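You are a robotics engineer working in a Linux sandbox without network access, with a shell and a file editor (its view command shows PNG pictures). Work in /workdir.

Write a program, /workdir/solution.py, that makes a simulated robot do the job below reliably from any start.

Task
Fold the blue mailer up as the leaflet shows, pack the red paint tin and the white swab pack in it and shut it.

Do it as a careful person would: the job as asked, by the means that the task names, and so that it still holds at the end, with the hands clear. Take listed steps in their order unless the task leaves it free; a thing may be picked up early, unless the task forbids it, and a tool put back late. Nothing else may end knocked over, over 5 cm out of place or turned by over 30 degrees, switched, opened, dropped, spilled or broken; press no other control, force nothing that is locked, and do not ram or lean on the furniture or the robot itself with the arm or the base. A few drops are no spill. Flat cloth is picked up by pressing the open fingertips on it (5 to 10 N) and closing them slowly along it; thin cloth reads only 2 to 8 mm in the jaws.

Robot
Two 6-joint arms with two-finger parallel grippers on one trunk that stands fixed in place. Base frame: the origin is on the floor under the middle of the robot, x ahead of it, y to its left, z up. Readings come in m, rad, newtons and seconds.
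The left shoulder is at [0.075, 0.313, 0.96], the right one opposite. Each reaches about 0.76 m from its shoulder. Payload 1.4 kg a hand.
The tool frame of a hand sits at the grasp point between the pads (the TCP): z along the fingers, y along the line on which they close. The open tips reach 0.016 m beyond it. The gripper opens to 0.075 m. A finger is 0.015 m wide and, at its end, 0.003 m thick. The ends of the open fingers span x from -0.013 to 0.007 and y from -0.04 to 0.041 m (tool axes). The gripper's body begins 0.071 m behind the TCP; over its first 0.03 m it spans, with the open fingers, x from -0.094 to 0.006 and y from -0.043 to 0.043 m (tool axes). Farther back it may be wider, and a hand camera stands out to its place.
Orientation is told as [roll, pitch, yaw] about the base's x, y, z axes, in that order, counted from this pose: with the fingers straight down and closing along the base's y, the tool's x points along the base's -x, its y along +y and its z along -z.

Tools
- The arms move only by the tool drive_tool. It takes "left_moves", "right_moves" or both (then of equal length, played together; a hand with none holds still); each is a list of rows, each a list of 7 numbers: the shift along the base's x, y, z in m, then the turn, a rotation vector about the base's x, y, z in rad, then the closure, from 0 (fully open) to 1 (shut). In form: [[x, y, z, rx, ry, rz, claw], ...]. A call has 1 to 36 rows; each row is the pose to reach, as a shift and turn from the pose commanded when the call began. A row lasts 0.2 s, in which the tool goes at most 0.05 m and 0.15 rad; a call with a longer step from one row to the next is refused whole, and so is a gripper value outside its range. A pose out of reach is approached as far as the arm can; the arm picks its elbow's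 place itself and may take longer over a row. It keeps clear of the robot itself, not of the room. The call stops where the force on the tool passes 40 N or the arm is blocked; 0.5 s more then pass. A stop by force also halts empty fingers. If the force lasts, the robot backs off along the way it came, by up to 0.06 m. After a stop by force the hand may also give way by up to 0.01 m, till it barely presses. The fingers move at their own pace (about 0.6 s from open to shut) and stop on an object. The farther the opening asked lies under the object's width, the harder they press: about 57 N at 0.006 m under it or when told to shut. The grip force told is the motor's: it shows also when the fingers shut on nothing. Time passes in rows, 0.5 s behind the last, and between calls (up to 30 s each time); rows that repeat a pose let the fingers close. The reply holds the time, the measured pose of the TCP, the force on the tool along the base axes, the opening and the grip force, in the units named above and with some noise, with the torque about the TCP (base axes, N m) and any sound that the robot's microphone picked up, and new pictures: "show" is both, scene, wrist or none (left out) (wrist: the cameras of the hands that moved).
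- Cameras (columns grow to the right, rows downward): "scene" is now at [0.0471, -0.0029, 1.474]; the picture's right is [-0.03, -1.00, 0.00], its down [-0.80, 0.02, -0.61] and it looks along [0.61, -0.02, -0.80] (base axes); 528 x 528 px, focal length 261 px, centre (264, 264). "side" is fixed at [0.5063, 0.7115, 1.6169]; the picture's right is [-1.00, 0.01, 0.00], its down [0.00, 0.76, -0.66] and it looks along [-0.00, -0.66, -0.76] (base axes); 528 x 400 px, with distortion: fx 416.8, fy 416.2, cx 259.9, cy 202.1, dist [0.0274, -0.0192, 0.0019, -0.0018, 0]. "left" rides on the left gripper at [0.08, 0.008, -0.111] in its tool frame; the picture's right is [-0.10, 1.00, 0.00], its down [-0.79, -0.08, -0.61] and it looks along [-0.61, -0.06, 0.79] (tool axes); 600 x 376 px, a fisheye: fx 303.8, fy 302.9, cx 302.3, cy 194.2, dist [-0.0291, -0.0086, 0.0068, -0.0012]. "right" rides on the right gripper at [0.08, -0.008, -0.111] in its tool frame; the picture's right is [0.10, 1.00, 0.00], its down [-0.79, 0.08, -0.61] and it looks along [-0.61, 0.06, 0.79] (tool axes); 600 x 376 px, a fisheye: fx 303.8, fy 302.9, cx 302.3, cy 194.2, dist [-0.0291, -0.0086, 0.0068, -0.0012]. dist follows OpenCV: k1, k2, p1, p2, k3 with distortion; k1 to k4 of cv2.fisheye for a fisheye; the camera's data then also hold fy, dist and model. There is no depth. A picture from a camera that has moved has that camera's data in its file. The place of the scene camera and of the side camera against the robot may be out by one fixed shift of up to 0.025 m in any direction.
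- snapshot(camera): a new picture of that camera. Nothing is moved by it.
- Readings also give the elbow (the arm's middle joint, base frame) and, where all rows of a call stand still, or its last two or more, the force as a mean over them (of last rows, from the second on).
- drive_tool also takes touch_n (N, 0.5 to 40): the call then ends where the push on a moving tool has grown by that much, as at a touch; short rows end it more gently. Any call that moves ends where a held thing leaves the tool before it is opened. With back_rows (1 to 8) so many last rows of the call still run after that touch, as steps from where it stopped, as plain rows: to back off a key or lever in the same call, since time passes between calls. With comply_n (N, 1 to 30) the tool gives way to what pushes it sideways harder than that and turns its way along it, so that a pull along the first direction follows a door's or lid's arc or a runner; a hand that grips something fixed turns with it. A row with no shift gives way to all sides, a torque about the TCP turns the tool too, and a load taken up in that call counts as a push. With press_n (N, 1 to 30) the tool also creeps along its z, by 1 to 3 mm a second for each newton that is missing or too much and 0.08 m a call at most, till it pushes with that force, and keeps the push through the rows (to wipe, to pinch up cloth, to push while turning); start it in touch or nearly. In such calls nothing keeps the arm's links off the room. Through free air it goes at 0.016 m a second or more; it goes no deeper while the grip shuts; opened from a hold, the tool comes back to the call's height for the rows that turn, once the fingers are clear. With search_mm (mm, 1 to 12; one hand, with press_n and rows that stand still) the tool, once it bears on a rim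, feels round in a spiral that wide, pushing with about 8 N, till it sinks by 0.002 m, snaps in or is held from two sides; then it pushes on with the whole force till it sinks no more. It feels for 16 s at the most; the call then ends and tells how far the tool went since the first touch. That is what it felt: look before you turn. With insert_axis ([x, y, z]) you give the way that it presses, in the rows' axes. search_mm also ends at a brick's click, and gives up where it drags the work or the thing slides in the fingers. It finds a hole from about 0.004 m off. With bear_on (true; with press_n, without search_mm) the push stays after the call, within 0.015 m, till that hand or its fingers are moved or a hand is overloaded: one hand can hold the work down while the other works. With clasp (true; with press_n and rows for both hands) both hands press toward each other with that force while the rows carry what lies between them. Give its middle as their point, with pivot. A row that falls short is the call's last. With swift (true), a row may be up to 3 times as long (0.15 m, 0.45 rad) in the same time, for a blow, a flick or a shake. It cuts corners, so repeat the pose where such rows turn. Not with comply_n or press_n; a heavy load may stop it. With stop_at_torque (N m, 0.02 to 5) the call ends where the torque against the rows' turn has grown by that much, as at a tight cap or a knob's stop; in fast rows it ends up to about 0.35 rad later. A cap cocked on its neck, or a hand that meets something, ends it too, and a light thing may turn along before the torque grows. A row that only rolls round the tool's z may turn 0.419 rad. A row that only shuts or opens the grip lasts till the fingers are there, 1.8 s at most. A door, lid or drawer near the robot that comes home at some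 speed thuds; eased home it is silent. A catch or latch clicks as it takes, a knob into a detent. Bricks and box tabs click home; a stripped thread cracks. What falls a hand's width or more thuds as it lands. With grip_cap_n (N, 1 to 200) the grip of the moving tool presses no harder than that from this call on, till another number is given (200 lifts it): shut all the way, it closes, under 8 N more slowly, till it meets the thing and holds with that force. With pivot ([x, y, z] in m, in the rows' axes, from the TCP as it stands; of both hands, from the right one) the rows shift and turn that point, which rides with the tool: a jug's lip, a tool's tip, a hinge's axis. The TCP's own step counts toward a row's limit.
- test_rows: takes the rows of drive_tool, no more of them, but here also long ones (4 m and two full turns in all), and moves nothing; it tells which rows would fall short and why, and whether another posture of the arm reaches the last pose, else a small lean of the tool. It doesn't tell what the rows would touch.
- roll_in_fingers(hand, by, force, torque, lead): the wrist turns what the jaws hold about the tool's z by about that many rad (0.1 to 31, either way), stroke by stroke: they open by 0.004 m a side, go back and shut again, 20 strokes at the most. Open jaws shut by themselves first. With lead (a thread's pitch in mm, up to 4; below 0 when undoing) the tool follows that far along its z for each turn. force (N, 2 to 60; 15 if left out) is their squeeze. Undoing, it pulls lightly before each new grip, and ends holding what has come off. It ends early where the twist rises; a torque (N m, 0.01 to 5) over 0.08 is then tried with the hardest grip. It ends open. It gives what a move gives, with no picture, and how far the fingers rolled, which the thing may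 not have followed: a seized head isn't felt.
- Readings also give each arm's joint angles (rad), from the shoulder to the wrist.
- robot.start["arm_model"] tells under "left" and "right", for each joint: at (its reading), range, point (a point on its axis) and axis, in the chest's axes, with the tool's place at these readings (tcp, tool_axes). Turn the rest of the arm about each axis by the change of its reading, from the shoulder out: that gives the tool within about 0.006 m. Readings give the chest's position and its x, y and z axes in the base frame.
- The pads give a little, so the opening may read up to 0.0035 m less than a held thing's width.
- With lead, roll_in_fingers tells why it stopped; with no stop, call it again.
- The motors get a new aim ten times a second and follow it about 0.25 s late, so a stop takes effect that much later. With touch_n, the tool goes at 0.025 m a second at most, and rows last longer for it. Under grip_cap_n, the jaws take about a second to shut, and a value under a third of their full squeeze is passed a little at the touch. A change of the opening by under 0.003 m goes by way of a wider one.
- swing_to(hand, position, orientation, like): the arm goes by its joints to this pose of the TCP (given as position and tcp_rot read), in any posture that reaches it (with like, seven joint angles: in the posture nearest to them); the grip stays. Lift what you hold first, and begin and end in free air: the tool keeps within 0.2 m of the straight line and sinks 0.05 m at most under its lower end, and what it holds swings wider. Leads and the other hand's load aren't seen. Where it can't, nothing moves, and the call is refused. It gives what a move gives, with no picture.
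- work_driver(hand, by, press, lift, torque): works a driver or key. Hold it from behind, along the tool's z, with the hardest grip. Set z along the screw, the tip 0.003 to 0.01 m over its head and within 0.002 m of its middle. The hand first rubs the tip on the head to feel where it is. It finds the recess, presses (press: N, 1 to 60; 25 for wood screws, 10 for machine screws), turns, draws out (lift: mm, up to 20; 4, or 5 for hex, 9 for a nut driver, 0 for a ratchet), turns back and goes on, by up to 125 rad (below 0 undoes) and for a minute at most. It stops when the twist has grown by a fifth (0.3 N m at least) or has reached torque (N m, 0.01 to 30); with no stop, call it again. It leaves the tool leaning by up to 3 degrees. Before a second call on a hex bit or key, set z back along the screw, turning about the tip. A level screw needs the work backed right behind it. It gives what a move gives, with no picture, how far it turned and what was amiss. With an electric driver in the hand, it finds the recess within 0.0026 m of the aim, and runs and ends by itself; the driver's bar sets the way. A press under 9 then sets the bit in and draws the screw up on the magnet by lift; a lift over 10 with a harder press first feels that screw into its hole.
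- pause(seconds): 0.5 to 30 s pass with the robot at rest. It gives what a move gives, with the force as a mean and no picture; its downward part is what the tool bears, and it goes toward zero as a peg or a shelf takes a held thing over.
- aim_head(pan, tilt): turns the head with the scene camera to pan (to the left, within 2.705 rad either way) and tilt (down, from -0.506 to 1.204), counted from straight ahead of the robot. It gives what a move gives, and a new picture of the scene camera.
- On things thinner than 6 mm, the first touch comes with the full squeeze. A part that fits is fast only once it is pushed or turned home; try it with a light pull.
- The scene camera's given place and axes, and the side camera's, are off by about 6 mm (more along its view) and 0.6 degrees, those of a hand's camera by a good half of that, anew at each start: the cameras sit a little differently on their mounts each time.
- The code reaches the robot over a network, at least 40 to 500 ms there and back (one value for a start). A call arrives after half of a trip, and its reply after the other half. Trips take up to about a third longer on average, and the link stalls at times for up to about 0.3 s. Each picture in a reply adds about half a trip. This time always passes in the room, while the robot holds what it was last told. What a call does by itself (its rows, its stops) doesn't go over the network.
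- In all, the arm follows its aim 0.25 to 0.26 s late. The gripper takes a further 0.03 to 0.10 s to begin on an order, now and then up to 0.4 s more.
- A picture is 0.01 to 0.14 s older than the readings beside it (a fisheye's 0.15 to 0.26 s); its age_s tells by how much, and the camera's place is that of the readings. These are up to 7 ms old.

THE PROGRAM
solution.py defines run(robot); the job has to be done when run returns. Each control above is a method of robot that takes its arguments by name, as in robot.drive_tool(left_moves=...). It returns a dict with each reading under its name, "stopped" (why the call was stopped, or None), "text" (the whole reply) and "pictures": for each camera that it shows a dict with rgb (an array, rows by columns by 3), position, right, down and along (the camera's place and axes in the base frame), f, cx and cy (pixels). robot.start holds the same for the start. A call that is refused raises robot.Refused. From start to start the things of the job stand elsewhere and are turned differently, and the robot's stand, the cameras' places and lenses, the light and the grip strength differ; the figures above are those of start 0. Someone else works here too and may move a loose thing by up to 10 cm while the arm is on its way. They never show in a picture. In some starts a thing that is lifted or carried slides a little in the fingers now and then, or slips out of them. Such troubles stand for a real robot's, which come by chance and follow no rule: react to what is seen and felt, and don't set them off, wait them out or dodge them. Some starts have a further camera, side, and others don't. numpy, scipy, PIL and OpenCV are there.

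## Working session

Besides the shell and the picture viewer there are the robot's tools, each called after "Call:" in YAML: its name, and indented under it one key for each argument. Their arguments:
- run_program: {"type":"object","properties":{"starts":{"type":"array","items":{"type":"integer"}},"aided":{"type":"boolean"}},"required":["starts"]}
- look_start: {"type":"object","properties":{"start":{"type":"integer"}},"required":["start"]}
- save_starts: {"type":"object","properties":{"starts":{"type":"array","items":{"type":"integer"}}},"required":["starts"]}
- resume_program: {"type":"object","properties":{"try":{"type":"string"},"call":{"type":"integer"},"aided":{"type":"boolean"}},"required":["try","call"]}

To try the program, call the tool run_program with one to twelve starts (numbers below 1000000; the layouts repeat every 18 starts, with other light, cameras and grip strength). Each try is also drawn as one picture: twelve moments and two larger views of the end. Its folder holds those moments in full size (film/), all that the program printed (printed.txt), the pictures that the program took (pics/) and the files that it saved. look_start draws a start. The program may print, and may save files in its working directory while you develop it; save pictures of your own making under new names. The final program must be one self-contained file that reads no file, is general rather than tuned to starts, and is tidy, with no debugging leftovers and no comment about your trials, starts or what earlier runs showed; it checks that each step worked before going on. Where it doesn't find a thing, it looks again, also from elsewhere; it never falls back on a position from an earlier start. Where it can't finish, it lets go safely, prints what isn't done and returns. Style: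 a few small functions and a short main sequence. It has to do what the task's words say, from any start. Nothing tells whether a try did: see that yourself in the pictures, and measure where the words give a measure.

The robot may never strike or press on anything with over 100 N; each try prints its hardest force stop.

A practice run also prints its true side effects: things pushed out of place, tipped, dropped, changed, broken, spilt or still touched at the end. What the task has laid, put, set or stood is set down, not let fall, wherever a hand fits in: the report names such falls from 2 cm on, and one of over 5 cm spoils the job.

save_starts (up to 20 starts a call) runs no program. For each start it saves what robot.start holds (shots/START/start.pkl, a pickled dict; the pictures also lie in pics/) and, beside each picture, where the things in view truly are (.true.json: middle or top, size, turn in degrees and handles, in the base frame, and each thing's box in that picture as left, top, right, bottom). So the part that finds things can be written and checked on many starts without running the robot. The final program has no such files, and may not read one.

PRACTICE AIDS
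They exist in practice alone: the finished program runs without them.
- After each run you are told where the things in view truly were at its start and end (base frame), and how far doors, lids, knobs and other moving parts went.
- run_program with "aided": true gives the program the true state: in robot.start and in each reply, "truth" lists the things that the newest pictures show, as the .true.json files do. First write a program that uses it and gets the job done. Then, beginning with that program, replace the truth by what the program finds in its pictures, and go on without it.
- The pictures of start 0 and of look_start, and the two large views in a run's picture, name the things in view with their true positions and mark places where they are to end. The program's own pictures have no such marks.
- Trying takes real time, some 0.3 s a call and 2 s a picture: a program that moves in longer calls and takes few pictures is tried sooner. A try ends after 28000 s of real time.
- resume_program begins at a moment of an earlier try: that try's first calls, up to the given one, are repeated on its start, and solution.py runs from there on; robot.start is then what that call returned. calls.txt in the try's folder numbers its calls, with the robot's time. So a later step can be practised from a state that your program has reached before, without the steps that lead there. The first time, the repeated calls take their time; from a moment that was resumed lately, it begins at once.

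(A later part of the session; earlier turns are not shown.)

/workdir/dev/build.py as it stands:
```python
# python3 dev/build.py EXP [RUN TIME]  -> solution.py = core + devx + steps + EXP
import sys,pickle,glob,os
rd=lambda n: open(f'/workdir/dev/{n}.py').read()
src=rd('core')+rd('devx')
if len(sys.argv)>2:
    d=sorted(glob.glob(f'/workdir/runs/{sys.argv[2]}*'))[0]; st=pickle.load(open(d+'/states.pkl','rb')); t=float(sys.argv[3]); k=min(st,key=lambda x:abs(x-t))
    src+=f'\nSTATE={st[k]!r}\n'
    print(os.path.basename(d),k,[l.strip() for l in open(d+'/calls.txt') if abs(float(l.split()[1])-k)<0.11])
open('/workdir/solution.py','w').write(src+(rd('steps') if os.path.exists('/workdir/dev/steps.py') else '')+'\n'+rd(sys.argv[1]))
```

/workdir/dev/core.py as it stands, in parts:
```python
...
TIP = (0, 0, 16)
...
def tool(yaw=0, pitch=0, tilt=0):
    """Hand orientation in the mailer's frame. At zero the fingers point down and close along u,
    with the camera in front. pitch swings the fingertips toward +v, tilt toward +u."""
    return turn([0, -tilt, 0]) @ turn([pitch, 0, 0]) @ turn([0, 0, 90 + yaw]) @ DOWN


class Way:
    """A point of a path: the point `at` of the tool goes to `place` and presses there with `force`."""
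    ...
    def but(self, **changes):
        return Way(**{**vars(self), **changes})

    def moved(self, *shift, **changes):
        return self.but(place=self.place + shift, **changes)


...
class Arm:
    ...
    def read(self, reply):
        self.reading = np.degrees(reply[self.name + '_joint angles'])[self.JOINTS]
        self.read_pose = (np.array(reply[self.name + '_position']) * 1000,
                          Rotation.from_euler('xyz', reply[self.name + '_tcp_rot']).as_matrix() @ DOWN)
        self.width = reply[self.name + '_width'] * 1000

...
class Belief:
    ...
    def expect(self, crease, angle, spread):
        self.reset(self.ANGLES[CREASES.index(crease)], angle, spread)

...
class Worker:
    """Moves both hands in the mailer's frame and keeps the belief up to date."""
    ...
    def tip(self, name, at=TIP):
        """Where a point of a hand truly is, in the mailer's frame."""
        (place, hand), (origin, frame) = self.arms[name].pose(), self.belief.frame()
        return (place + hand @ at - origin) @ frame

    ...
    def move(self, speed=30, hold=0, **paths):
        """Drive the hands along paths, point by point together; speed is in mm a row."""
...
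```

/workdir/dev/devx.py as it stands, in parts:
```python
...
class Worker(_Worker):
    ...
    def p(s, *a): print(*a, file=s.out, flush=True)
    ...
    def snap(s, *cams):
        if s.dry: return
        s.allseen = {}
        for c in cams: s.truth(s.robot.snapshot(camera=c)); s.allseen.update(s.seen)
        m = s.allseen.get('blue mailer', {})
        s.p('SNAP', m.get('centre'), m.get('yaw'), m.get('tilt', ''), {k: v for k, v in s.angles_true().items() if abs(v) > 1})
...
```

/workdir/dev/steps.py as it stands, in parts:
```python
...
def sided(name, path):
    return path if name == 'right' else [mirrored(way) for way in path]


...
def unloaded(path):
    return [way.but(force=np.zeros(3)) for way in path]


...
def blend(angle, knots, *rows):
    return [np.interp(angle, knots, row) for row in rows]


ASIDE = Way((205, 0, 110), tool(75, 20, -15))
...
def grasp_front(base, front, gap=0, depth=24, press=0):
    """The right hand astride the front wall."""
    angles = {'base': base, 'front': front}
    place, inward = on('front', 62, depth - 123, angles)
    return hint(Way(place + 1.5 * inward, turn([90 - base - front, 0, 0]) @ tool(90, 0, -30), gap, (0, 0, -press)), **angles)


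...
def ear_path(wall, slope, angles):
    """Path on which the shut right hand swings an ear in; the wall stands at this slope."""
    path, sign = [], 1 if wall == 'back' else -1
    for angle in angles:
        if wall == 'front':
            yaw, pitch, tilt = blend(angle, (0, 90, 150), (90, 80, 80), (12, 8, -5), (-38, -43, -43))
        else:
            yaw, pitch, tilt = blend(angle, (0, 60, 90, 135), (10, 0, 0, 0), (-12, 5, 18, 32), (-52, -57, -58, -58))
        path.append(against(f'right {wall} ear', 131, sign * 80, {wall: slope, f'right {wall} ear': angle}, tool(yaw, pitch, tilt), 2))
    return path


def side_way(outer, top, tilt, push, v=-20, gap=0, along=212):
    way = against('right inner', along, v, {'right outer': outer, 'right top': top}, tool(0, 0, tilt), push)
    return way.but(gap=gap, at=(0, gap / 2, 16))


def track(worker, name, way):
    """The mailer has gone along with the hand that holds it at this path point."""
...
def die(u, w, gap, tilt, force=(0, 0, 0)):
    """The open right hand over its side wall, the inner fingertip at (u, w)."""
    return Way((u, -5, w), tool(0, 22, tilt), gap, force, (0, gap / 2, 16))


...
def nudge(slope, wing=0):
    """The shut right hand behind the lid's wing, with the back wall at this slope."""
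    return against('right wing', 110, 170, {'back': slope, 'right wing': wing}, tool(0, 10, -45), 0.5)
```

View /workdir/pics/a.png

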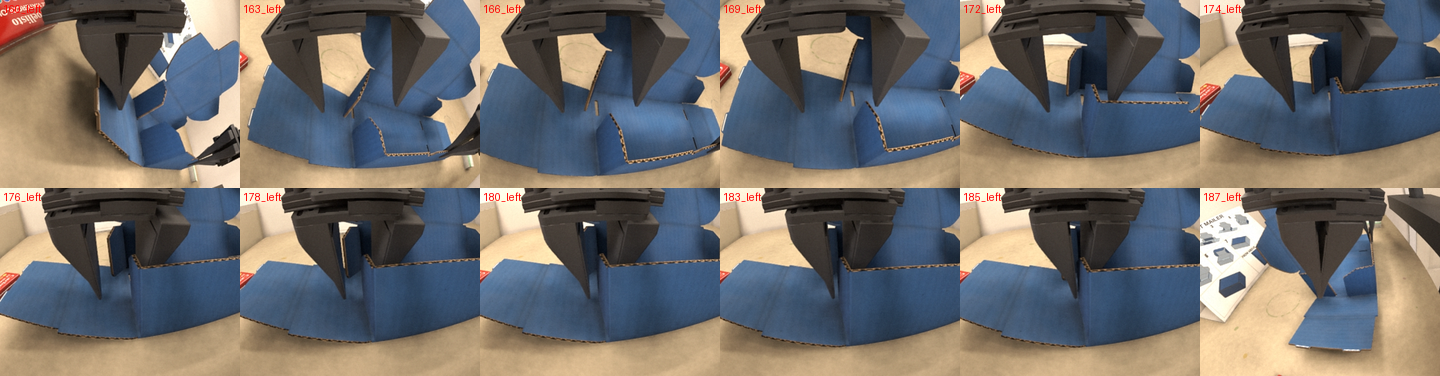

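```bash
cd /workdir; python3 - <<'E'
s=open('dev/steps.py').read()
s=s.replace("""{'right outer': outer, 'right top': top}, tool(0, 0, tilt), push)""","""{'right outer': outer, 'right top': top},
                  tool(0, np.interp(outer, (30, 80), (0, 22)), tilt), push)""")
s=s.replace("""blend(angle, (0, 60, 90, 135), (10, 0, 0, 0), (-12, 5, 18, 32), (-52, -57, -58, -58))""","""blend(angle, (0, 60, 90, 120, 170), (10, 0, 25, 60, 70), (-12, 5, 20, 28, 30), (-52, -57, -45, -32, -30))""")
open('dev/steps.py','w').write(s)
E
cat > dev/e17.py <<'E'
def run(robot):
    w=Worker(robot); B=w.belief; L=lambda p: sided('left',p)
    B.expect('right wing',27,5); B.expect('back',72,3); B.expect('front',88,3); B.expect('left front ear',90,1); B.expect('left back ear',70,3)
    if w.dry: w.move(left=L([ASIDE]), right=[grasp_front(0,88)])
    hold=grasp_front(0,91,press=4)
    def held(path, **k):
        path=L(path); w.move(left=path, right=[hold.but(force=hold.force-p.force*[.7,.7,0]) for p in path], **k)
    w.move(speed=6, right=[hold]); track(w,'right',hold)
    path=ear_path('back',72,range(50,171,15))
    w.move(speed=(30,15,10), left=L(unloaded([path[0].moved(60,-10,30)])+path[:6])); w.snap('left','scene')
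    w.move(speed=10, left=L(path[6:])); w.snap('left','scene')
    w.move(speed=12, left=L(unloaded(path[-2:1:-1]+[path[2].moved(70,-10,30)])))
    B.expect('left back ear',88,3)
    first=Way((212,-42,8),tool(0,10,-55))
    w.move(left=L([first.moved(45,-10,40)]))
    w.snap('left','scene')
    w.move(speed=(20,12), right=[grasp_front(20,70)], left=L([first.moved(45,-10,30),first.moved(35,-5,0),first]))
    w.move(speed=8, right=[hold], left=L([side_way(20,0,-55,2,v=-30)]))
    track(w,'right',hold)
    up=[side_way(a,0,t,1.5,along=r) for a,t,r in ((30,-55,212),(45,-50,205),(60,-45,200),(75,-38,195),(88,-32,192))]
    held(up, speed=12)
    low=up[0].moved(40,0,0)
    held(unloaded(up[-2::-1]+[low,low.moved(0,20,70)]), speed=15)
    B.expect('left outer',41,3)
    path=[nudge(a) for a in (60,75,85,95)]
    w.move(speed=(30,20,20,12), left=L(unloaded([path[0].moved(90,0,30), path[0].moved(50,10,15)])+path))
    w.snap('left','scene')
    w.move(speed=(12,20,30), left=L(unloaded([path[1], path[0].moved(110,0,30), low.moved(0,20,70), first.moved(35,-5,5),first.moved(0,0,2)])))
    w.snap('left','scene')
    held(up[:-1]+[side_way(88,0,-30,1.5,-10,66,192)], speed=12)
    w.snap('left','scene')
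    for part in (((10,-28),(30,-25),(50,-22),(70,-20)),((85,-18),(100,-15))):
        held([side_way(91,a,t,4,0,66,192) for a,t in part], speed=6)
        w.snap('left','scene')
    for part in ([die(58,56,56,-10,(0,0,-3))],[die(60,44,46,-3,(2,0,-2))], [die(68,30,34,0,(2,0,-1))], [die(76,24,26,0,(1,0,-1))], [die(83,22,18,0)], [die(90,22,9,0)], [die(90,22,6,0)]):
        held(part, speed=6, hold=1)
        w.snap('left')
    w.move(speed=(6,15), left=L([die(80,22,30,0), die(80,90,30,0), ASIDE]))
    w.snap('left','scene')
E
python3 dev/build.py e17 039 178.3;  python3 dev/dry.py 10 c x=350 | grep -v 'left inner -'
```

```text
039_start10 178.3 ['92 178.3 s drive_tool']
time 66
leg 10 {'l': [-72, 38, 30]} {'back': 72, 'left back ear': 140} [hands 43]
leg 11 {'l': [-65, 46, 28]} {'back': 72, 'left back ear': 155} [hands 36]
leg 12 {'l': [-60, 55, 25]} {'back': 72, 'left back ear': 170} [hands 33]
leg 13 {'l': [-65, 46, 28]} {'back': 72, 'left back ear': 155} [hands 36]
leg 14 {'l': [-72, 38, 30]} {'back': 72, 'left back ear': 140} [hands 43]
leg 20 {'l': [-257, -52, 48]} {} [l plate 11]
leg 21 {'r': [62, -52, 82], 'l': [-257, -52, 38]} {'base': 20, 'front': 70} [l plate 11]
leg 22 {'l': [-247, -47, 8]} {} [l plate 14]
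leg 62 {'l': [-83, -5, 22], 'r': [62, -58, 41]} {'base': 0, 'front': 91} [l tip/left front ear -13] [l finger/left front ear -8]
leg 63 {'l': [-90, -5, 22], 'r': [62, -58, 41]} {'base': 0, 'front': 91} [l tip/left front ear -12] [l finger/left front ear -6]
leg 64 {'l': [-90, -5, 22], 'r': [62, -58, 41]} {'base': 0, 'front': 91} [l tip/left front ear -9] [l finger/left front ear -6]
```

Call:
resume_program:
  try: "039_start10"
  call: 92
  aided: true

```text
start 10: the program ran to its end; ended at 264 s after 47 calls; force stops 0; side effects: kit box front is still touched; picture: runs/049_start10/film.png
truly, at the start (base frame, m): blue mailer middle [0.344, -0.004, 0.741], turned -76.0 degrees; red paint tin middle [0.382, 0.308, 0.749], turned 156.0 degrees; blue mailer inside top [0.348, -0.003, 0.743], turned -76.0 degrees; white swab pack middle [0.27, -0.332, 0.75], turned -10.0 degrees; blue mailer right wall top middle [0.385, -0.166, 0.741], turned to 0.0 degrees (shut 90.0, open 0.0); blue mailer right inner wall middle [0.394, -0.2, 0.741], turned to 0.0 degrees (shut 90.0, open 0.0); blue mailer right outer wall middle [0.376, -0.131, 0.741], turned to -0.0 degrees (shut 90.0, open 0.0); blue mailer right front ear middle [0.287, -0.144, 0.741], turned to -0.0 degrees (shut 90.0, open 0.0); blue mailer right back ear middle [0.461, -0.1, 0.741], turned to 0.0 degrees (shut 90.0, open 0.0); blue mailer left front ear middle [0.227, 0.091, 0.741], turned to -0.0 degrees (shut 90.0, open 0.0); blue mailer left outer wall middle [0.312, 0.123, 0.741], turned to -0.0 degrees (shut 90.0, open 0.0); blue mailer left wall top middle [0.303, 0.157, 0.741], turned to 0.0 degrees (shut 90.0, open 0.0); blue mailer front wall middle [0.256,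 -0.027, 0.741], turned to 0.0 degrees (shut 90.0, open 0.0); blue mailer left inner wall middle [0.294, 0.192, 0.741], turned to 0.0 degrees (shut 90.0, open 0.0); blue mailer left back ear middle [0.402, 0.135, 0.741], turned to 0.0 degrees (shut 90.0, open 0.0); blue mailer back wall middle [0.433, 0.018, 0.741], turned to -0.0 degrees (shut 90.0, open 0.0)
truly, at the end (base frame, m): blue mailer middle [0.355, -0.005, 0.742], turned -92.0 degrees; red paint tin middle [0.382, 0.308, 0.749], turned 156.0 degrees; blue mailer inside top [0.359, -0.005, 0.743], turned -92.0 degrees; white swab pack middle [0.27, -0.332, 0.75], turned -10.0 degrees; blue mailer right front ear middle [0.292, -0.124, 0.773], turned to 0.0 degrees (shut 90.0, open 0.0); blue mailer front wall middle [0.297, -0.003, 0.774], turned to 90.7 degrees (shut 90.0, open 0.0); blue mailer right outer wall middle [0.351, -0.136, 0.742], turned to 0.2 degrees (shut 90.0, open 0.0); blue mailer left wall top middle [0.36, 0.133, 0.796], turned to 52.0 degrees (shut 90.0, open 0.0); blue mailer left inner wall middle [0.359, 0.101, 0.808], turned to 60.9 degrees (shut 90.0, open 0.0); blue mailer right wall top middle [0.349, -0.172, 0.742], turned to 0.0 degrees (shut 90.0, open 0.0); blue mailer left lid wing middle [0.433, 0.103, 0.864], turned to 1.4 degrees (shut 90.0, open 0.0); blue mailer left outer wall middle [0.36, 0.114, 0.767], turned to 51.4 degrees (shut 90.0, open 0.0); blue mailer right back ear middle [0.416, -0.129, 0.772], turned to -4.6 degrees (shut 90.0, open 0.0); blue mailer back wall middle [0.419, -0.007, 0.774], turned to 82.4 degrees (shut 90.0, open 0.0); blue mailer right lid wing middle [0.415, -0.116, 0.865], turned to 26.5 degrees (shut 90.0, open 0.0); blue mailer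 left front ear middle [0.327, 0.091, 0.773], turned to 89.5 degrees (shut 90.0, open 0.0)
truly, parts that move: blue mailer right wall top turns from 90 (shut) to 0 (open) degrees: 0 at the start, 0 to 0 on the way, 0 at the end; blue mailer right inner wall turns from 90 (shut) to 0 (open) degrees: 0 at the start, 0 to 0 on the way, 0 at the end; blue mailer right outer wall turns from 90 (shut) to 0 (open) degrees: -0 at the start, -0 to 0.3 on the way, 0.2 at the end; blue mailer right front ear turns from 90 (shut) to 0 (open) degrees: -0 at the start, -0 to -0 on the way, 0 at the end; blue mailer right back ear turns from 90 (shut) to 0 (open) degrees: 0 at the start, -4.6 to 0 on the way, -4.6 at the end; blue mailer left front ear turns from 90 (shut) to 0 (open) degrees: -0 at the start, -0 to 90.1 on the way, 89.5 at the end; blue mailer left outer wall turns from 90 (shut) to 0 (open) degrees: -0 at the start, -0 to 90.4 on the way, 51.4 at the end; blue mailer left wall top turns from 90 (shut) to 0 (open) degrees: 0 at the start, 0 to 92.5 on the way, 52 at the end
```

```bash
cd /workdir; cat $(ls -d runs/* | tail -1)/out.txt | grep -v ' r at' | cut -c1-230; python3 dev/mon.py last 6 0.5 left@:
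```

```text
TRACK [355.6  -1.1 740.6 -90.4]
t=187.6 l at [-78.5  35.8  34.6] err [2.  2.5 2.8] F [ 2.9  2.4 -0.1] w0.0 
SNAP [0.348, -0.004, 0.741] -91.0 0 {'left back ear': 122.8, 'left front ear': 89.7, 'front': 90.2, 'left top': 1.1, 'back': 71.6}
t=191.2 l at [-63.1  59.4  27.9] err [-2.6  4.9  3. ] F [ 2.9  2.8 -1.4] w0.0 
SNAP [0.348, -0.004, 0.741] -91.0 0 {'left back ear': 166.4, 'front': 90.2, 'back': 62.6, 'left front ear': 89.7, 'left top': 1.1}
t=197.6 l at [-176.2   21.9   60.1] err [-0.4 -0.5 -2. ] F [-1.3  0.   2.9] w0.0 
t=199.5 l at [-257.9  -53.4   46.1] err [-0.9 -1.2 -1.9] F [-2.4  2.8 -1.5] w0.0 
SNAP [0.348, -0.004, 0.741] -91.0 0 {'front': 90.3, 'left top': 1.1, 'right back ear': -4.5, 'back': 62.8, 'left front ear': 89.7, 'right wing': 26.6}
t=203.8 l at [-212.4  -44.2    7.3] err [-0.4 -2.1 -0.7] F [ 2.1 -0.8  1.1] w0.0 
t=206.1 l at [-207.9  -33.    31.6] err [ 2.  -2.9  4.2] F [-0.7  2.6 -0.8] w0.0 
TRACK [359.4  -2.  740.6 -91. ]
t=210.0 l at [-104.4  -21.8   96.6] err [ 2.2 -1.7  1.4] F [2.5 0.8 1.9] w0.0 
t=214.4 l at [-241.5    0.1  119. ] err [ 0.1  0.2 -1. ] F [1.8 0.  2. ] w0.0 
t=219.8 l at [-111.5   61.9  110.3] err [-1.5  0.1 -2.8] F [ 2.  -5.2  0.6] w0.0 
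SNAP [0.355, -0.006, 0.741] -92.0 0 {'left wing': 7.0, 'front': 90.5, 'left inner': 1.3, 'left top': 1.3, 'left back ear': 91.2, 'left outer': 38.6, 'right wing': 26.6, 'lid': 3.9, 'left front ear': 89.6}
t=226.9 l at [-211.6  -43.7    8.5] err [ 0.4 -1.6 -1.5] F [ 1.8 -2.   2.4] w0.0 
SNAP [0.355, -0.006, 0.741] -92.0 0 {'front': 90.6, 'left inner': 1.3, 'left top': 1.3, 'left outer': 38.6, 'right back ear': -4.6, 'left front ear': 89.6, 'back': 82.3, 'right wing': 26.6}
t=232.3 l at [-103.1  -12.5   95.9] err [ 3.4 -2.4  0.7] F [ 1.2  2.1 -2.1] w65.8 
SNAP [0.355, -0.006, 0.741] -92.0 0 {'left inner': 2.8, 'left top': 3.4, 'front': 90.7, 'left outer': 85.9, 'left front ear': 89.6, 'left back ear': 91.2, 'left wing': 1.5, 'right back ear': -4.6, 'back': 81.6}
t=236.5 l at [-69.3  -6.5  76.9] err [ 1.7 -6.4 -2.8] F [ 2.2  2.9 -4.5] w65.9 
SNAP [0.355, -0.006, 0.741] -92.0 0 {'left top': 67.3, 'left outer': 90.4, 'left front ear': 90.1, 'left inner': 11.6, 'left back ear': 92.2, 'front': 90.6, 'left wing': 1.5, 'right back ear': -4.6, 'back': 81.9, 'right wing': 26.
t=239.9 l at [-68.9  -6.9  62. ] err [-1.1 -6.8 -4.1] F [ 0.6 -0.4 -5.5] w66.0 
SNAP [0.355, -0.006, 0.741] -92.0 0 {'left top': 81.3, 'left outer': 90.1, 'left inner': 33.4, 'left back ear': 92.8, 'front': 90.6, 'left wing': 1.5, 'right back ear': -4.6, 'back': 83.0, 'right wing': 26.6}
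t=243.1 l at [-59.4  -7.2  52.7] err [-1.3 -2.2 -3.3] F [ 2.5  2.2 -2.1] w56.2 
SNAP [0.355, -0.006, 0.741] -92.0 0 {'left top': 89.9, 'left front ear': 89.7, 'left outer': 88.0, 'left inner': 32.8, 'left back ear': 89.5, 'front': 90.6, 'left wing': 1.5, 'back': 84.0, 'right back ear': -4.6}
t=245.4 l at [-62.1  -5.2  41.7] err [-2.  -0.1 -2.3] F [ 0.4  1.2 -3.1] w46.5 
SNAP [0.355, -0.006, 0.741] -92.0 0 {'left top': 91.6, 'left inner': 44.6, 'left front ear': 89.6, 'left outer': 88.2, 'left back ear': 89.2, 'front': 90.6, 'left wing': 1.4, 'back': 84.3, 'right back ear': -4.6}
t=247.9 l at [-70.2  -4.6  28.9] err [-2.1  0.5 -1. ] F [ 0.6  1.6 -2.2] w33.8 
SNAP [0.355, -0.006, 0.741] -92.0 0 {'left outer': 89.0, 'left inner': 65.6, 'left front ear': 89.5, 'left top': 92.1, 'left back ear': 89.9, 'front': 90.7, 'left wing': 1.4, 'back': 84.5, 'right back ear': -4.6}
t=250.4 l at [-74.7  -4.   24.2] err [1.4 1.1 0.2] F [-1.4  0.1 -2. ] w26.1 
SNAP [0.355, -0.006, 0.741] -92.0 0 {'left inner': 70.3, 'left outer': 89.1, 'left front ear': 89.5, 'left top': 92.5, 'left back ear': 89.7, 'front': 90.7, 'back': 84.6, 'left wing': 1.4, 'right back ear': -4.6}
t=252.5 l at [-78.5  -4.4  24. ] err [4.7 0.8 2.1] F [ 0.4  1.3 -6.2] w19.5 
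SNAP [0.356, -0.006, 0.741] -92.0 0 {'left inner': 82.8, 'left outer': 89.6, 'left front ear': 89.5, 'left top': 83.5, 'left back ear': 89.5, 'front': 90.6, 'back': 83.8, 'left wing': 1.4, 'right back ear': -4.6}
t=254.7 l at [-87.3  -3.7  24.4] err [2.9 1.4 2.5] F [-2.1 -0.1 -0.7] w10.0 
SNAP [0.356, -0.006, 0.741] -92.0 0 {'left inner': 109.2, 'left outer': 89.9, 'left front ear': 89.6, 'left top': 69.3, 'left back ear': 89.8, 'front': 90.6, 'left wing': 1.4, 'back': 82.8, 'right back ear': -4.6}
t=256.8 l at [-88.2  -4.1  24.4] err [1.9 1.  2.5] F [ 1.3  0.9 -2.1] w8.7 
SNAP [0.356, -0.006, 0.741] -92.0 0 {'left inner': 113.3, 'left outer': 90.1, 'left front ear': 89.7, 'left top': 66.6, 'left back ear': 89.7, 'front': 90.6, 'left wing': 1.4, 'back': 82.9, 'right back ear': -4.6}
t=262.5 l at [-205.    -0.1  109.7] err [ 0.   0.  -0.3] F [-1.8 -1.7  0.2] w0.0 
SNAP [0.355, -0.005, 0.742] -92.0 0 {'front': 90.7, 'left top': 52.0, 'left inner': 60.9, 'left wing': 1.4, 'left outer': 51.4, 'right back ear': -4.6, 'back': 82.4, 'right wing': 26.5, 'left front ear': 89.5}
```

View /workdir/pics/a.png

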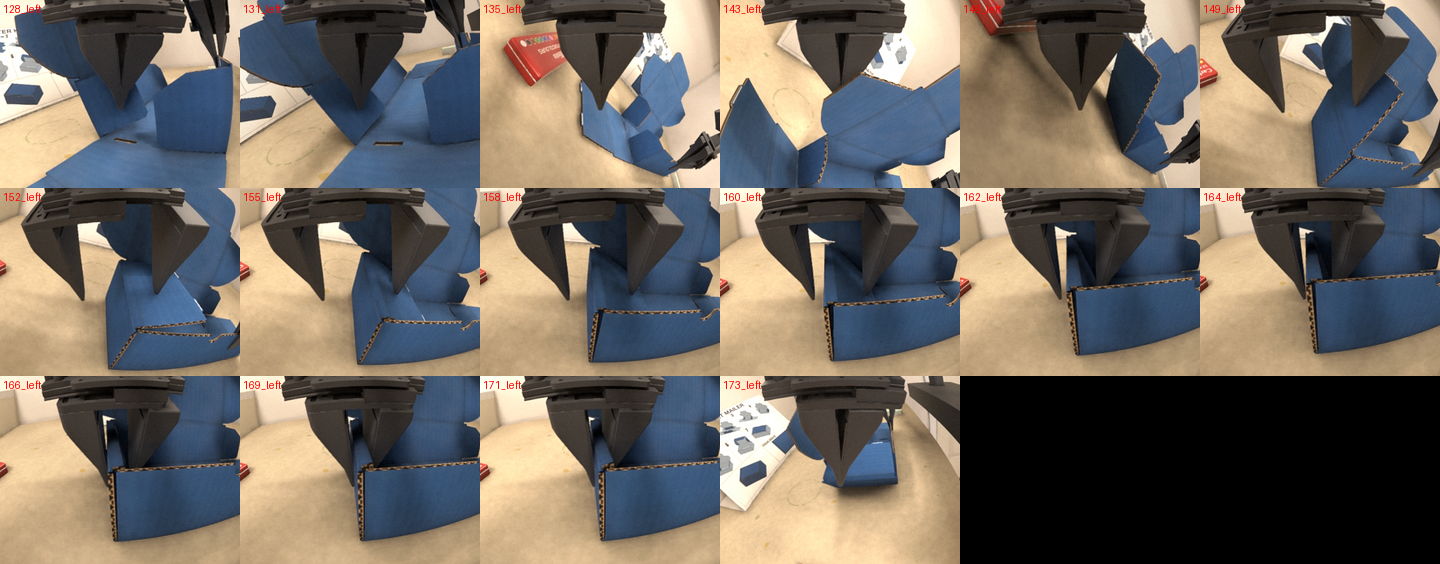

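```bash
cd /workdir; cat > dev/e18.py <<'E'
def run(robot):
    w=Worker(robot); B=w.belief; L=lambda p: sided('left',p)
    hold=grasp_front(0,91,press=4)
    for part in ([die(90,18,7,0,(0,0,-4))],[die(90,16,7,0,(0,0,-10))],[die(90,14,8.5,0,(0,0,-10))],[die(90,12,8.5,0,(0,0,-16))],[die(90,14,10.5,0)]):
        w.move(left=L(part), speed=3, hold=1)
        w.snap('left')
    w.move(speed=3, left=L([die(88,14,16,0)]), hold=1); w.snap('left')
    w.move(speed=(6,15), left=L([die(80,22,30,0), die(80,90,30,0)]))
    w.snap('left','scene')
E
python3 dev/build.py e18 049 256.8
```

```text
049_start10 256.8 ['135 256.8 s drive_tool']
```

Call:
resume_program:
  try: "049_start10"
  call: 135
  aided: true

```text
start 10: the program crashed; ended at 268 s after 9 calls; force stops 1, the hardest at 40 N; side effects: kit box is still touched; kit box front is still touched; kit box left inner is still touched; picture: runs/050_start10/film.png
truly, at the start (base frame, m): blue mailer middle [0.344, -0.004, 0.741], turned -76.0 degrees; red paint tin middle [0.382, 0.308, 0.749], turned 156.0 degrees; blue mailer inside top [0.348, -0.003, 0.743], turned -76.0 degrees; white swab pack middle [0.27, -0.332, 0.75], turned -10.0 degrees; blue mailer right wall top middle [0.385, -0.166, 0.741], turned to 0.0 degrees (shut 90.0, open 0.0); blue mailer right inner wall middle [0.394, -0.2, 0.741], turned to 0.0 degrees (shut 90.0, open 0.0); blue mailer right outer wall middle [0.376, -0.131, 0.741], turned to -0.0 degrees (shut 90.0, open 0.0); blue mailer right front ear middle [0.287, -0.144, 0.741], turned to -0.0 degrees (shut 90.0, open 0.0); blue mailer right back ear middle [0.461, -0.1, 0.741], turned to 0.0 degrees (shut 90.0, open 0.0); blue mailer left front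 ear middle [0.227, 0.091, 0.741], turned to -0.0 degrees (shut 90.0, open 0.0); blue mailer left outer wall middle [0.312, 0.123, 0.741], turned to -0.0 degrees (shut 90.0, open 0.0); blue mailer left wall top middle [0.303, 0.157, 0.741], turned to 0.0 degrees (shut 90.0, open 0.0); blue mailer front wall middle [0.256, -0.027, 0.741], turned to 0.0 degrees (shut 90.0, open 0.0); blue mailer left inner wall middle [0.294, 0.192, 0.741], turned to 0.0 degrees (shut 90.0, open 0.0); blue mailer left back ear middle [0.402, 0.135, 0.741], turned to 0.0 degrees (shut 90.0, open 0.0); blue mailer back wall middle [0.433, 0.018, 0.741], turned to -0.0 degrees (shut 90.0, open 0.0)
truly, at the end (base frame, m): blue mailer middle [0.356, -0.005, 0.742], turned -92.0 degrees; red paint tin middle [0.382, 0.308, 0.749], turned 156.0 degrees; blue mailer inside top [0.36, -0.005, 0.743], turned -92.0 degrees; white swab pack middle [0.27, -0.332, 0.75], turned -10.0 degrees; blue mailer left front ear middle [0.326, 0.091, 0.772], turned to 89.5 degrees (shut 90.0, open 0.0); blue mailer left outer wall middle [0.359, 0.094, 0.774], turned to 89.7 degrees (shut 90.0, open 0.0); blue mailer left inner wall middle [0.359, 0.087, 0.776], turned to 98.9 degrees (shut 90.0, open 0.0); blue mailer left wall top middle [0.359, 0.09, 0.807], turned to 81.3 degrees (shut 90.0, open 0.0); blue mailer right front ear middle [0.293, -0.124, 0.773], turned to 0.0 degrees (shut 90.0, open 0.0); blue mailer left back ear middle [0.395, 0.089, 0.775], turned to 89.5 degrees (shut 90.0, open 0.0); blue mailer front wall middle [0.297, -0.003, 0.774], turned to 90.6 degrees (shut 90.0, open 0.0); blue mailer right outer wall middle [0.351, -0.136, 0.742], turned to 0.1 degrees (shut 90.0, open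 0.0); blue mailer right wall top middle [0.35, -0.172, 0.742], turned to 0.0 degrees (shut 90.0, open 0.0); blue mailer back wall middle [0.418, -0.007, 0.774], turned to 83.6 degrees (shut 90.0, open 0.0); blue mailer right back ear middle [0.416, -0.128, 0.772], turned to -4.6 degrees (shut 90.0, open 0.0); blue mailer left lid wing middle [0.431, 0.104, 0.864], turned to 1.4 degrees (shut 90.0, open 0.0)
truly, parts that move: blue mailer right wall top turns from 90 (shut) to 0 (open) degrees: 0 at the start, 0 to 0 on the way, 0 at the end; blue mailer right inner wall turns from 90 (shut) to 0 (open) degrees: 0 at the start, 0 to 0 on the way, 0 at the end; blue mailer right outer wall turns from 90 (shut) to 0 (open) degrees: -0 at the start, -0 to 0.3 on the way, 0.1 at the end; blue mailer right front ear turns from 90 (shut) to 0 (open) degrees: -0 at the start, -0 to -0 on the way, 0 at the end; blue mailer right back ear turns from 90 (shut) to 0 (open) degrees: 0 at the start, -4.6 to 0 on the way, -4.6 at the end; blue mailer left front ear turns from 90 (shut) to 0 (open) degrees: -0 at the start, -0 to 90.1 on the way, 89.5 at the end; blue mailer left outer wall turns from 90 (shut) to 0 (open) degrees: -0 at the start, -0 to 90.4 on the way, 89.7 at the end; blue mailer left wall top turns from 90 (shut) to 0 (open) degrees: 0 at the start, 0 to 92.5 on the way, 81.3 at the end
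Traceback (most recent call last):
  File "solution.py", line 899, in run
    w.move(left=L(part), speed=3, hold=1)
    ~~~~~~^^^^^^^^^^^^^^^^^^^^^^^^^^^^^^^
  File "solution.py", line 493, in move
    self.send(fine[i:i + 36], options)
    ~~~~~~~~~^^^^^^^^^^^^^^^^^^^^^^^^^
  File "solution.py", line 595, in send
    if err: raise err
            ^^^^^^^^^
  File "solution.py", line 586, in send
    try: _Worker.send(s, rows, options); err = None
         ~~~~~~~~~~~~^^^^^^^^^^^^^^^^^^
  File "solution.py", line 517, in send
    raise Trouble('a hand was stopped')
<run_path>.Trouble: a hand was stopped
```

```bash
cd /workdir; cat $(ls -d runs/* | tail -1)/out.txt | grep -v ' r at' | cut -c1-230; python3 dev/mon.py last 4 0.6 left@:
```

```text
t=258.4 l at [-86.8  -4.7  24. ] err [3.3 0.4 6. ] F [  0.7   1.1 -12.8] w8.7 
SNAP [0.356, -0.006, 0.741] -92.0 0 {'left inner': 113.3, 'left outer': 90.1, 'left front ear': 89.7, 'left top': 66.6, 'left back ear': 89.7, 'front': 90.6, 'left wing': 1.4, 'back': 82.9, 'right back ear': -4.6}
t=260.8 l at [-86.2  -3.8  24. ] err [3.7 1.2 7.9] F [  0.9   1.5 -21.4] w8.7 
SNAP [0.356, -0.006, 0.741] -92.0 0 {'left inner': 112.8, 'left outer': 90.1, 'left front ear': 89.7, 'left top': 67.1, 'left back ear': 89.7, 'front': 90.6, 'left wing': 1.4, 'back': 82.9, 'right back ear': -4.6}
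t=262.9 l at [-86.1  -3.3  23.4] err [3.8 1.6 9.4] F [  1.2   2.7 -25.3] w8.7 
SNAP [0.356, -0.006, 0.741] -92.0 0 {'left inner': 111.6, 'left outer': 90.0, 'left front ear': 89.6, 'left top': 68.4, 'left back ear': 89.6, 'front': 90.6, 'left wing': 1.4, 'back': 82.9, 'right back ear': -4.6}
t=265.3 l at [-87.2  -6.3  19. ] err [ 2.6 -1.4  7. ] F [  0.1   2.8 -30.3] w8.9 
SNAP [0.356, -0.006, 0.741] -92.0 0 {'left inner': 106.4, 'left outer': 89.9, 'left front ear': 89.6, 'left top': 73.8, 'left back ear': 89.5, 'front': 90.6, 'back': 83.0, 'left wing': 1.4, 'right back ear': -4.6}
t=267.3 l at [-93.9 -12.7   4.7] err [0. 0. 0.] F [ 0.7  1.9 -4.1] w12.6 
   >> stopped in row 2 (left hand): the force on the tool passed its limit at 40 N (the readings are from after the stop); the commanded pose is now the measured one ['heard: click, click']
```

View /workdir/pics/a.png

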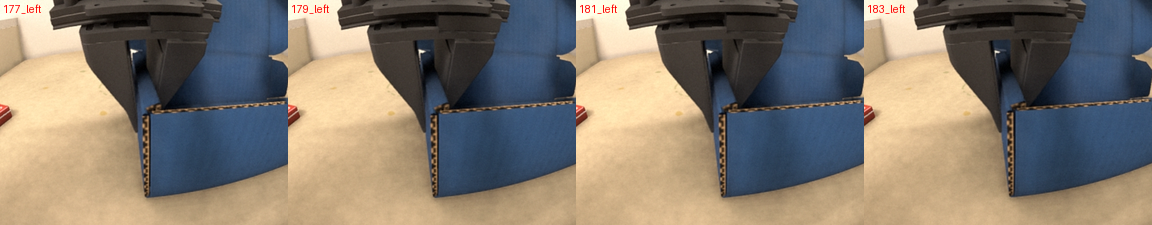

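```bash
cd /workdir; cat > dev/e19.py <<'E'
def run(robot):
    w=Worker(robot); B=w.belief; L=lambda p: sided('left',p)
    w.move(left=L([die(76,36,24,0),die(86,42,14,0),die(89.5,45,10.5,0)]), speed=5, hold=1); w.snap('left')
    for cap in (4,8,12):
        w.move(left=L([die(89.5,45,10.5,0).but(gap=0,at=TIP).moved(5,0,0)]), hold=4, grip_cap_n=cap); w.snap('left')
        w.move(left=L([Way((94.5,-5,16),tool(0,22,0),0,(0,0,-cap))]), speed=4, hold=1); w.snap('left')
        if 'click' in w.reply['text']: break
        w.move(left=L([die(89,w.tip('left')[2],12,0), die(89,45,12,0)]), speed=6, hold=1); w.snap('left')
    w.move(speed=3, left=L([die(88,w.tip('left')[2],16,0)]), hold=1, grip_cap_n=200); w.snap('left')
    w.move(speed=(6,15), left=L([die(80,22,30,0), die(80,90,30,0)]))
    w.snap('left','scene')
E
python3 dev/build.py e19 049 247.9
```

```text
049_start10 247.9 ['127 247.9 s drive_tool']
```

Call:
resume_program:
  try: "049_start10"
  call: 127
  aided: true

```text
start 10: the program ran to its end; ended at 273 s after 17 calls; force stops 0; side effects: kit box front is still touched; picture: runs/051_start10/film.png
truly, at the start (base frame, m): blue mailer middle [0.344, -0.004, 0.741], turned -76.0 degrees; red paint tin middle [0.382, 0.308, 0.749], turned 156.0 degrees; blue mailer inside top [0.348, -0.003, 0.743], turned -76.0 degrees; white swab pack middle [0.27, -0.332, 0.75], turned -10.0 degrees; blue mailer right wall top middle [0.385, -0.166, 0.741], turned to 0.0 degrees (shut 90.0, open 0.0); blue mailer right inner wall middle [0.394, -0.2, 0.741], turned to 0.0 degrees (shut 90.0, open 0.0); blue mailer right outer wall middle [0.376, -0.131, 0.741], turned to -0.0 degrees (shut 90.0, open 0.0); blue mailer right front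 ear middle [0.287, -0.144, 0.741], turned to -0.0 degrees (shut 90.0, open 0.0); blue mailer right back ear middle [0.461, -0.1, 0.741], turned to 0.0 degrees (shut 90.0, open 0.0); blue mailer left front ear middle [0.227, 0.091, 0.741], turned to -0.0 degrees (shut 90.0, open 0.0); blue mailer left outer wall middle [0.312, 0.123, 0.741], turned to -0.0 degrees (shut 90.0, open 0.0); blue mailer left wall top middle [0.303, 0.157, 0.741], turned to 0.0 degrees (shut 90.0, open 0.0); blue mailer front wall middle [0.256, -0.027, 0.741], turned to 0.0 degrees (shut 90.0, open 0.0); blue mailer left inner wall middle [0.294, 0.192, 0.741], turned to 0.0 degrees (shut 90.0, open 0.0); blue mailer left back ear middle [0.402, 0.135, 0.741], turned to 0.0 degrees (shut 90.0, open 0.0); blue mailer back wall middle [0.433, 0.018, 0.741], turned to -0.0 degrees (shut 90.0, open 0.0)
truly, at the end (base frame, m): blue mailer middle [0.356, -0.006, 0.741], turned -92.0 degrees; red paint tin middle [0.382, 0.308, 0.749], turned 156.0 degrees; blue mailer inside top [0.36, -0.006, 0.743], turned -92.0 degrees; white swab pack middle [0.27, -0.332, 0.75], turned -10.0 degrees; blue mailer left wall top middle [0.359, 0.089, 0.807], turned to 82.3 degrees (shut 90.0, open 0.0); blue mailer right front ear middle [0.293, -0.125, 0.773], turned to 0.0 degrees (shut 90.0, open 0.0); blue mailer left inner wall middle [0.359, 0.086, 0.775], turned to 97.0 degrees (shut 90.0, open 0.0); blue mailer left outer wall middle [0.359, 0.093, 0.774], turned to 89.6 degrees (shut 90.0, open 0.0); blue mailer left front ear middle [0.327, 0.09, 0.772], turned to 89.5 degrees (shut 90.0, open 0.0); blue mailer front wall middle [0.297, -0.004, 0.774], turned to 90.6 degrees (shut 90.0, open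 0.0); blue mailer left back ear middle [0.395, 0.088, 0.775], turned to 89.5 degrees (shut 90.0, open 0.0); blue mailer left lid wing middle [0.431, 0.103, 0.864], turned to 1.4 degrees (shut 90.0, open 0.0); blue mailer right outer wall middle [0.352, -0.137, 0.742], turned to 0.6 degrees (shut 90.0, open 0.0); blue mailer right wall top middle [0.35, -0.173, 0.742], turned to 0.0 degrees (shut 90.0, open 0.0); blue mailer right back ear middle [0.416, -0.129, 0.772], turned to -4.6 degrees (shut 90.0, open 0.0); blue mailer lid middle [0.428, -0.008, 0.863], turned to 0.5 degrees (shut 90.0, open 0.0)
truly, parts that move: blue mailer right wall top turns from 90 (shut) to 0 (open) degrees: 0 at the start, 0 to 0 on the way, 0 at the end; blue mailer right inner wall turns from 90 (shut) to 0 (open) degrees: 0 at the start, 0 to 0 on the way, 0 at the end; blue mailer right outer wall turns from 90 (shut) to 0 (open) degrees: -0 at the start, -0 to 1.4 on the way, 0.6 at the end; blue mailer right front ear turns from 90 (shut) to 0 (open) degrees: -0 at the start, -0 to -0 on the way, 0 at the end; blue mailer right back ear turns from 90 (shut) to 0 (open) degrees: 0 at the start, -4.6 to 0 on the way, -4.6 at the end; blue mailer left front ear turns from 90 (shut) to 0 (open) degrees: -0 at the start, -0 to 90.1 on the way, 89.5 at the end; blue mailer left outer wall turns from 90 (shut) to 0 (open) degrees: -0 at the start, -0 to 90.4 on the way, 89.6 at the end; blue mailer left wall top turns from 90 (shut) to 0 (open) degrees: 0 at the start, 0 to 92.1 on the way, 82.3 at the end
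```

```bash
cd /workdir; cat $(ls -d runs/* | tail -1)/out.txt | grep -v ' r at' | cut -c1-200; python3 dev/mon.py last 4 0.6 left@-3: scene@:
```

```text
t=250.2 l at [-89.2  -7.9  38.5] err [ 0.5 -2.7 -6.5] F [-3.8 -2.9  4.2] w11.6 
SNAP [0.353, -0.002, 0.744] -91.0 1 {'left inner': 105.4, 'left outer': 89.7, 'left front ear': 89.5, 'left top': 70.1, 'left back ear': 89.7, 'front': 91.3, 'right outer': 1.4, 'left wing': 1.4, 'bac
t=252.9 l at [-94.4  -7.9  38.4] err [ 0.2 -2.8 -6.5] F [-1.5 -1.8  5.1] w11.5 
SNAP [0.353, -0.002, 0.744] -91.0 1 {'left inner': 105.7, 'left outer': 89.7, 'left front ear': 89.5, 'left top': 69.9, 'left back ear': 89.7, 'front': 91.3, 'right outer': 1.4, 'left wing': 1.4, 'bac
t=257.0 l at [-91.1  -4.4  19.5] err [3.5 0.6 3.6] F [ -0.4   0.8 -10.2] w8.6 
SNAP [0.356, -0.006, 0.741] -92.0 0 {'left outer': 90.0, 'left inner': 109.9, 'left front ear': 89.6, 'left top': 70.1, 'left back ear': 89.6, 'front': 90.8, 'back': 82.9, 'left wing': 1.4, 'right bac
t=260.1 l at [-86.6  -7.6  43.6] err [ 2.5 -2.5 -1.3] F [0.9 0.1 2.2] w11.6 
SNAP [0.356, -0.006, 0.742] -92.0 0 {'left top': 69.3, 'left inner': 109.5, 'left front ear': 89.6, 'left outer': 89.9, 'left back ear': 89.6, 'front': 90.8, 'left wing': 1.4, 'back': 82.8, 'right bac
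t=262.8 l at [-92.1  -7.2  44.1] err [ 2.5 -2.1 -0.8] F [ 0.5  0.9 -0.2] w9.1 
SNAP [0.355, -0.005, 0.742] -92.0 0 {'left top': 68.9, 'left inner': 111.1, 'left front ear': 89.6, 'left outer': 90.0, 'left back ear': 89.6, 'front': 90.8, 'left wing': 1.4, 'back': 82.8, 'right bac
t=266.5 l at [-91.4  -5.8  16.5] err [ 3.1 -0.9  0.5] F [ -1.    0.7 -11.3] w9.4 
   >>  ['heard: click, click']
SNAP [0.356, -0.006, 0.741] -92.0 0 {'left front ear': 89.5, 'left outer': 89.7, 'left inner': 97.3, 'left top': 83.0, 'left back ear': 89.5, 'front': 90.6, 'back': 83.8, 'left wing': 1.4, 'right back
t=268.7 l at [-85.8  -5.1  16.5] err [2.3 0.1 0.1] F [-2.1 -1.1  1. ] w16.3 
SNAP [0.356, -0.006, 0.741] -92.0 0 {'left front ear': 89.5, 'left outer': 89.6, 'left inner': 97.0, 'left top': 82.3, 'left back ear': 89.5, 'front': 90.6, 'back': 83.8, 'left wing': 1.4, 'right back
t=271.8 l at [-80.   -7.4  88.5] err [ 0.1 -2.3 -1.4] F [-0.  -0.9  2.1] w30.3 
SNAP [0.356, -0.006, 0.741] -92.0 0 {'left top': 82.3, 'left inner': 97.0, 'left outer': 89.6, 'left front ear': 89.5, 'front': 90.6, 'left back ear': 89.5, 'left wing': 1.4, 'right back ear': -4.6}
```

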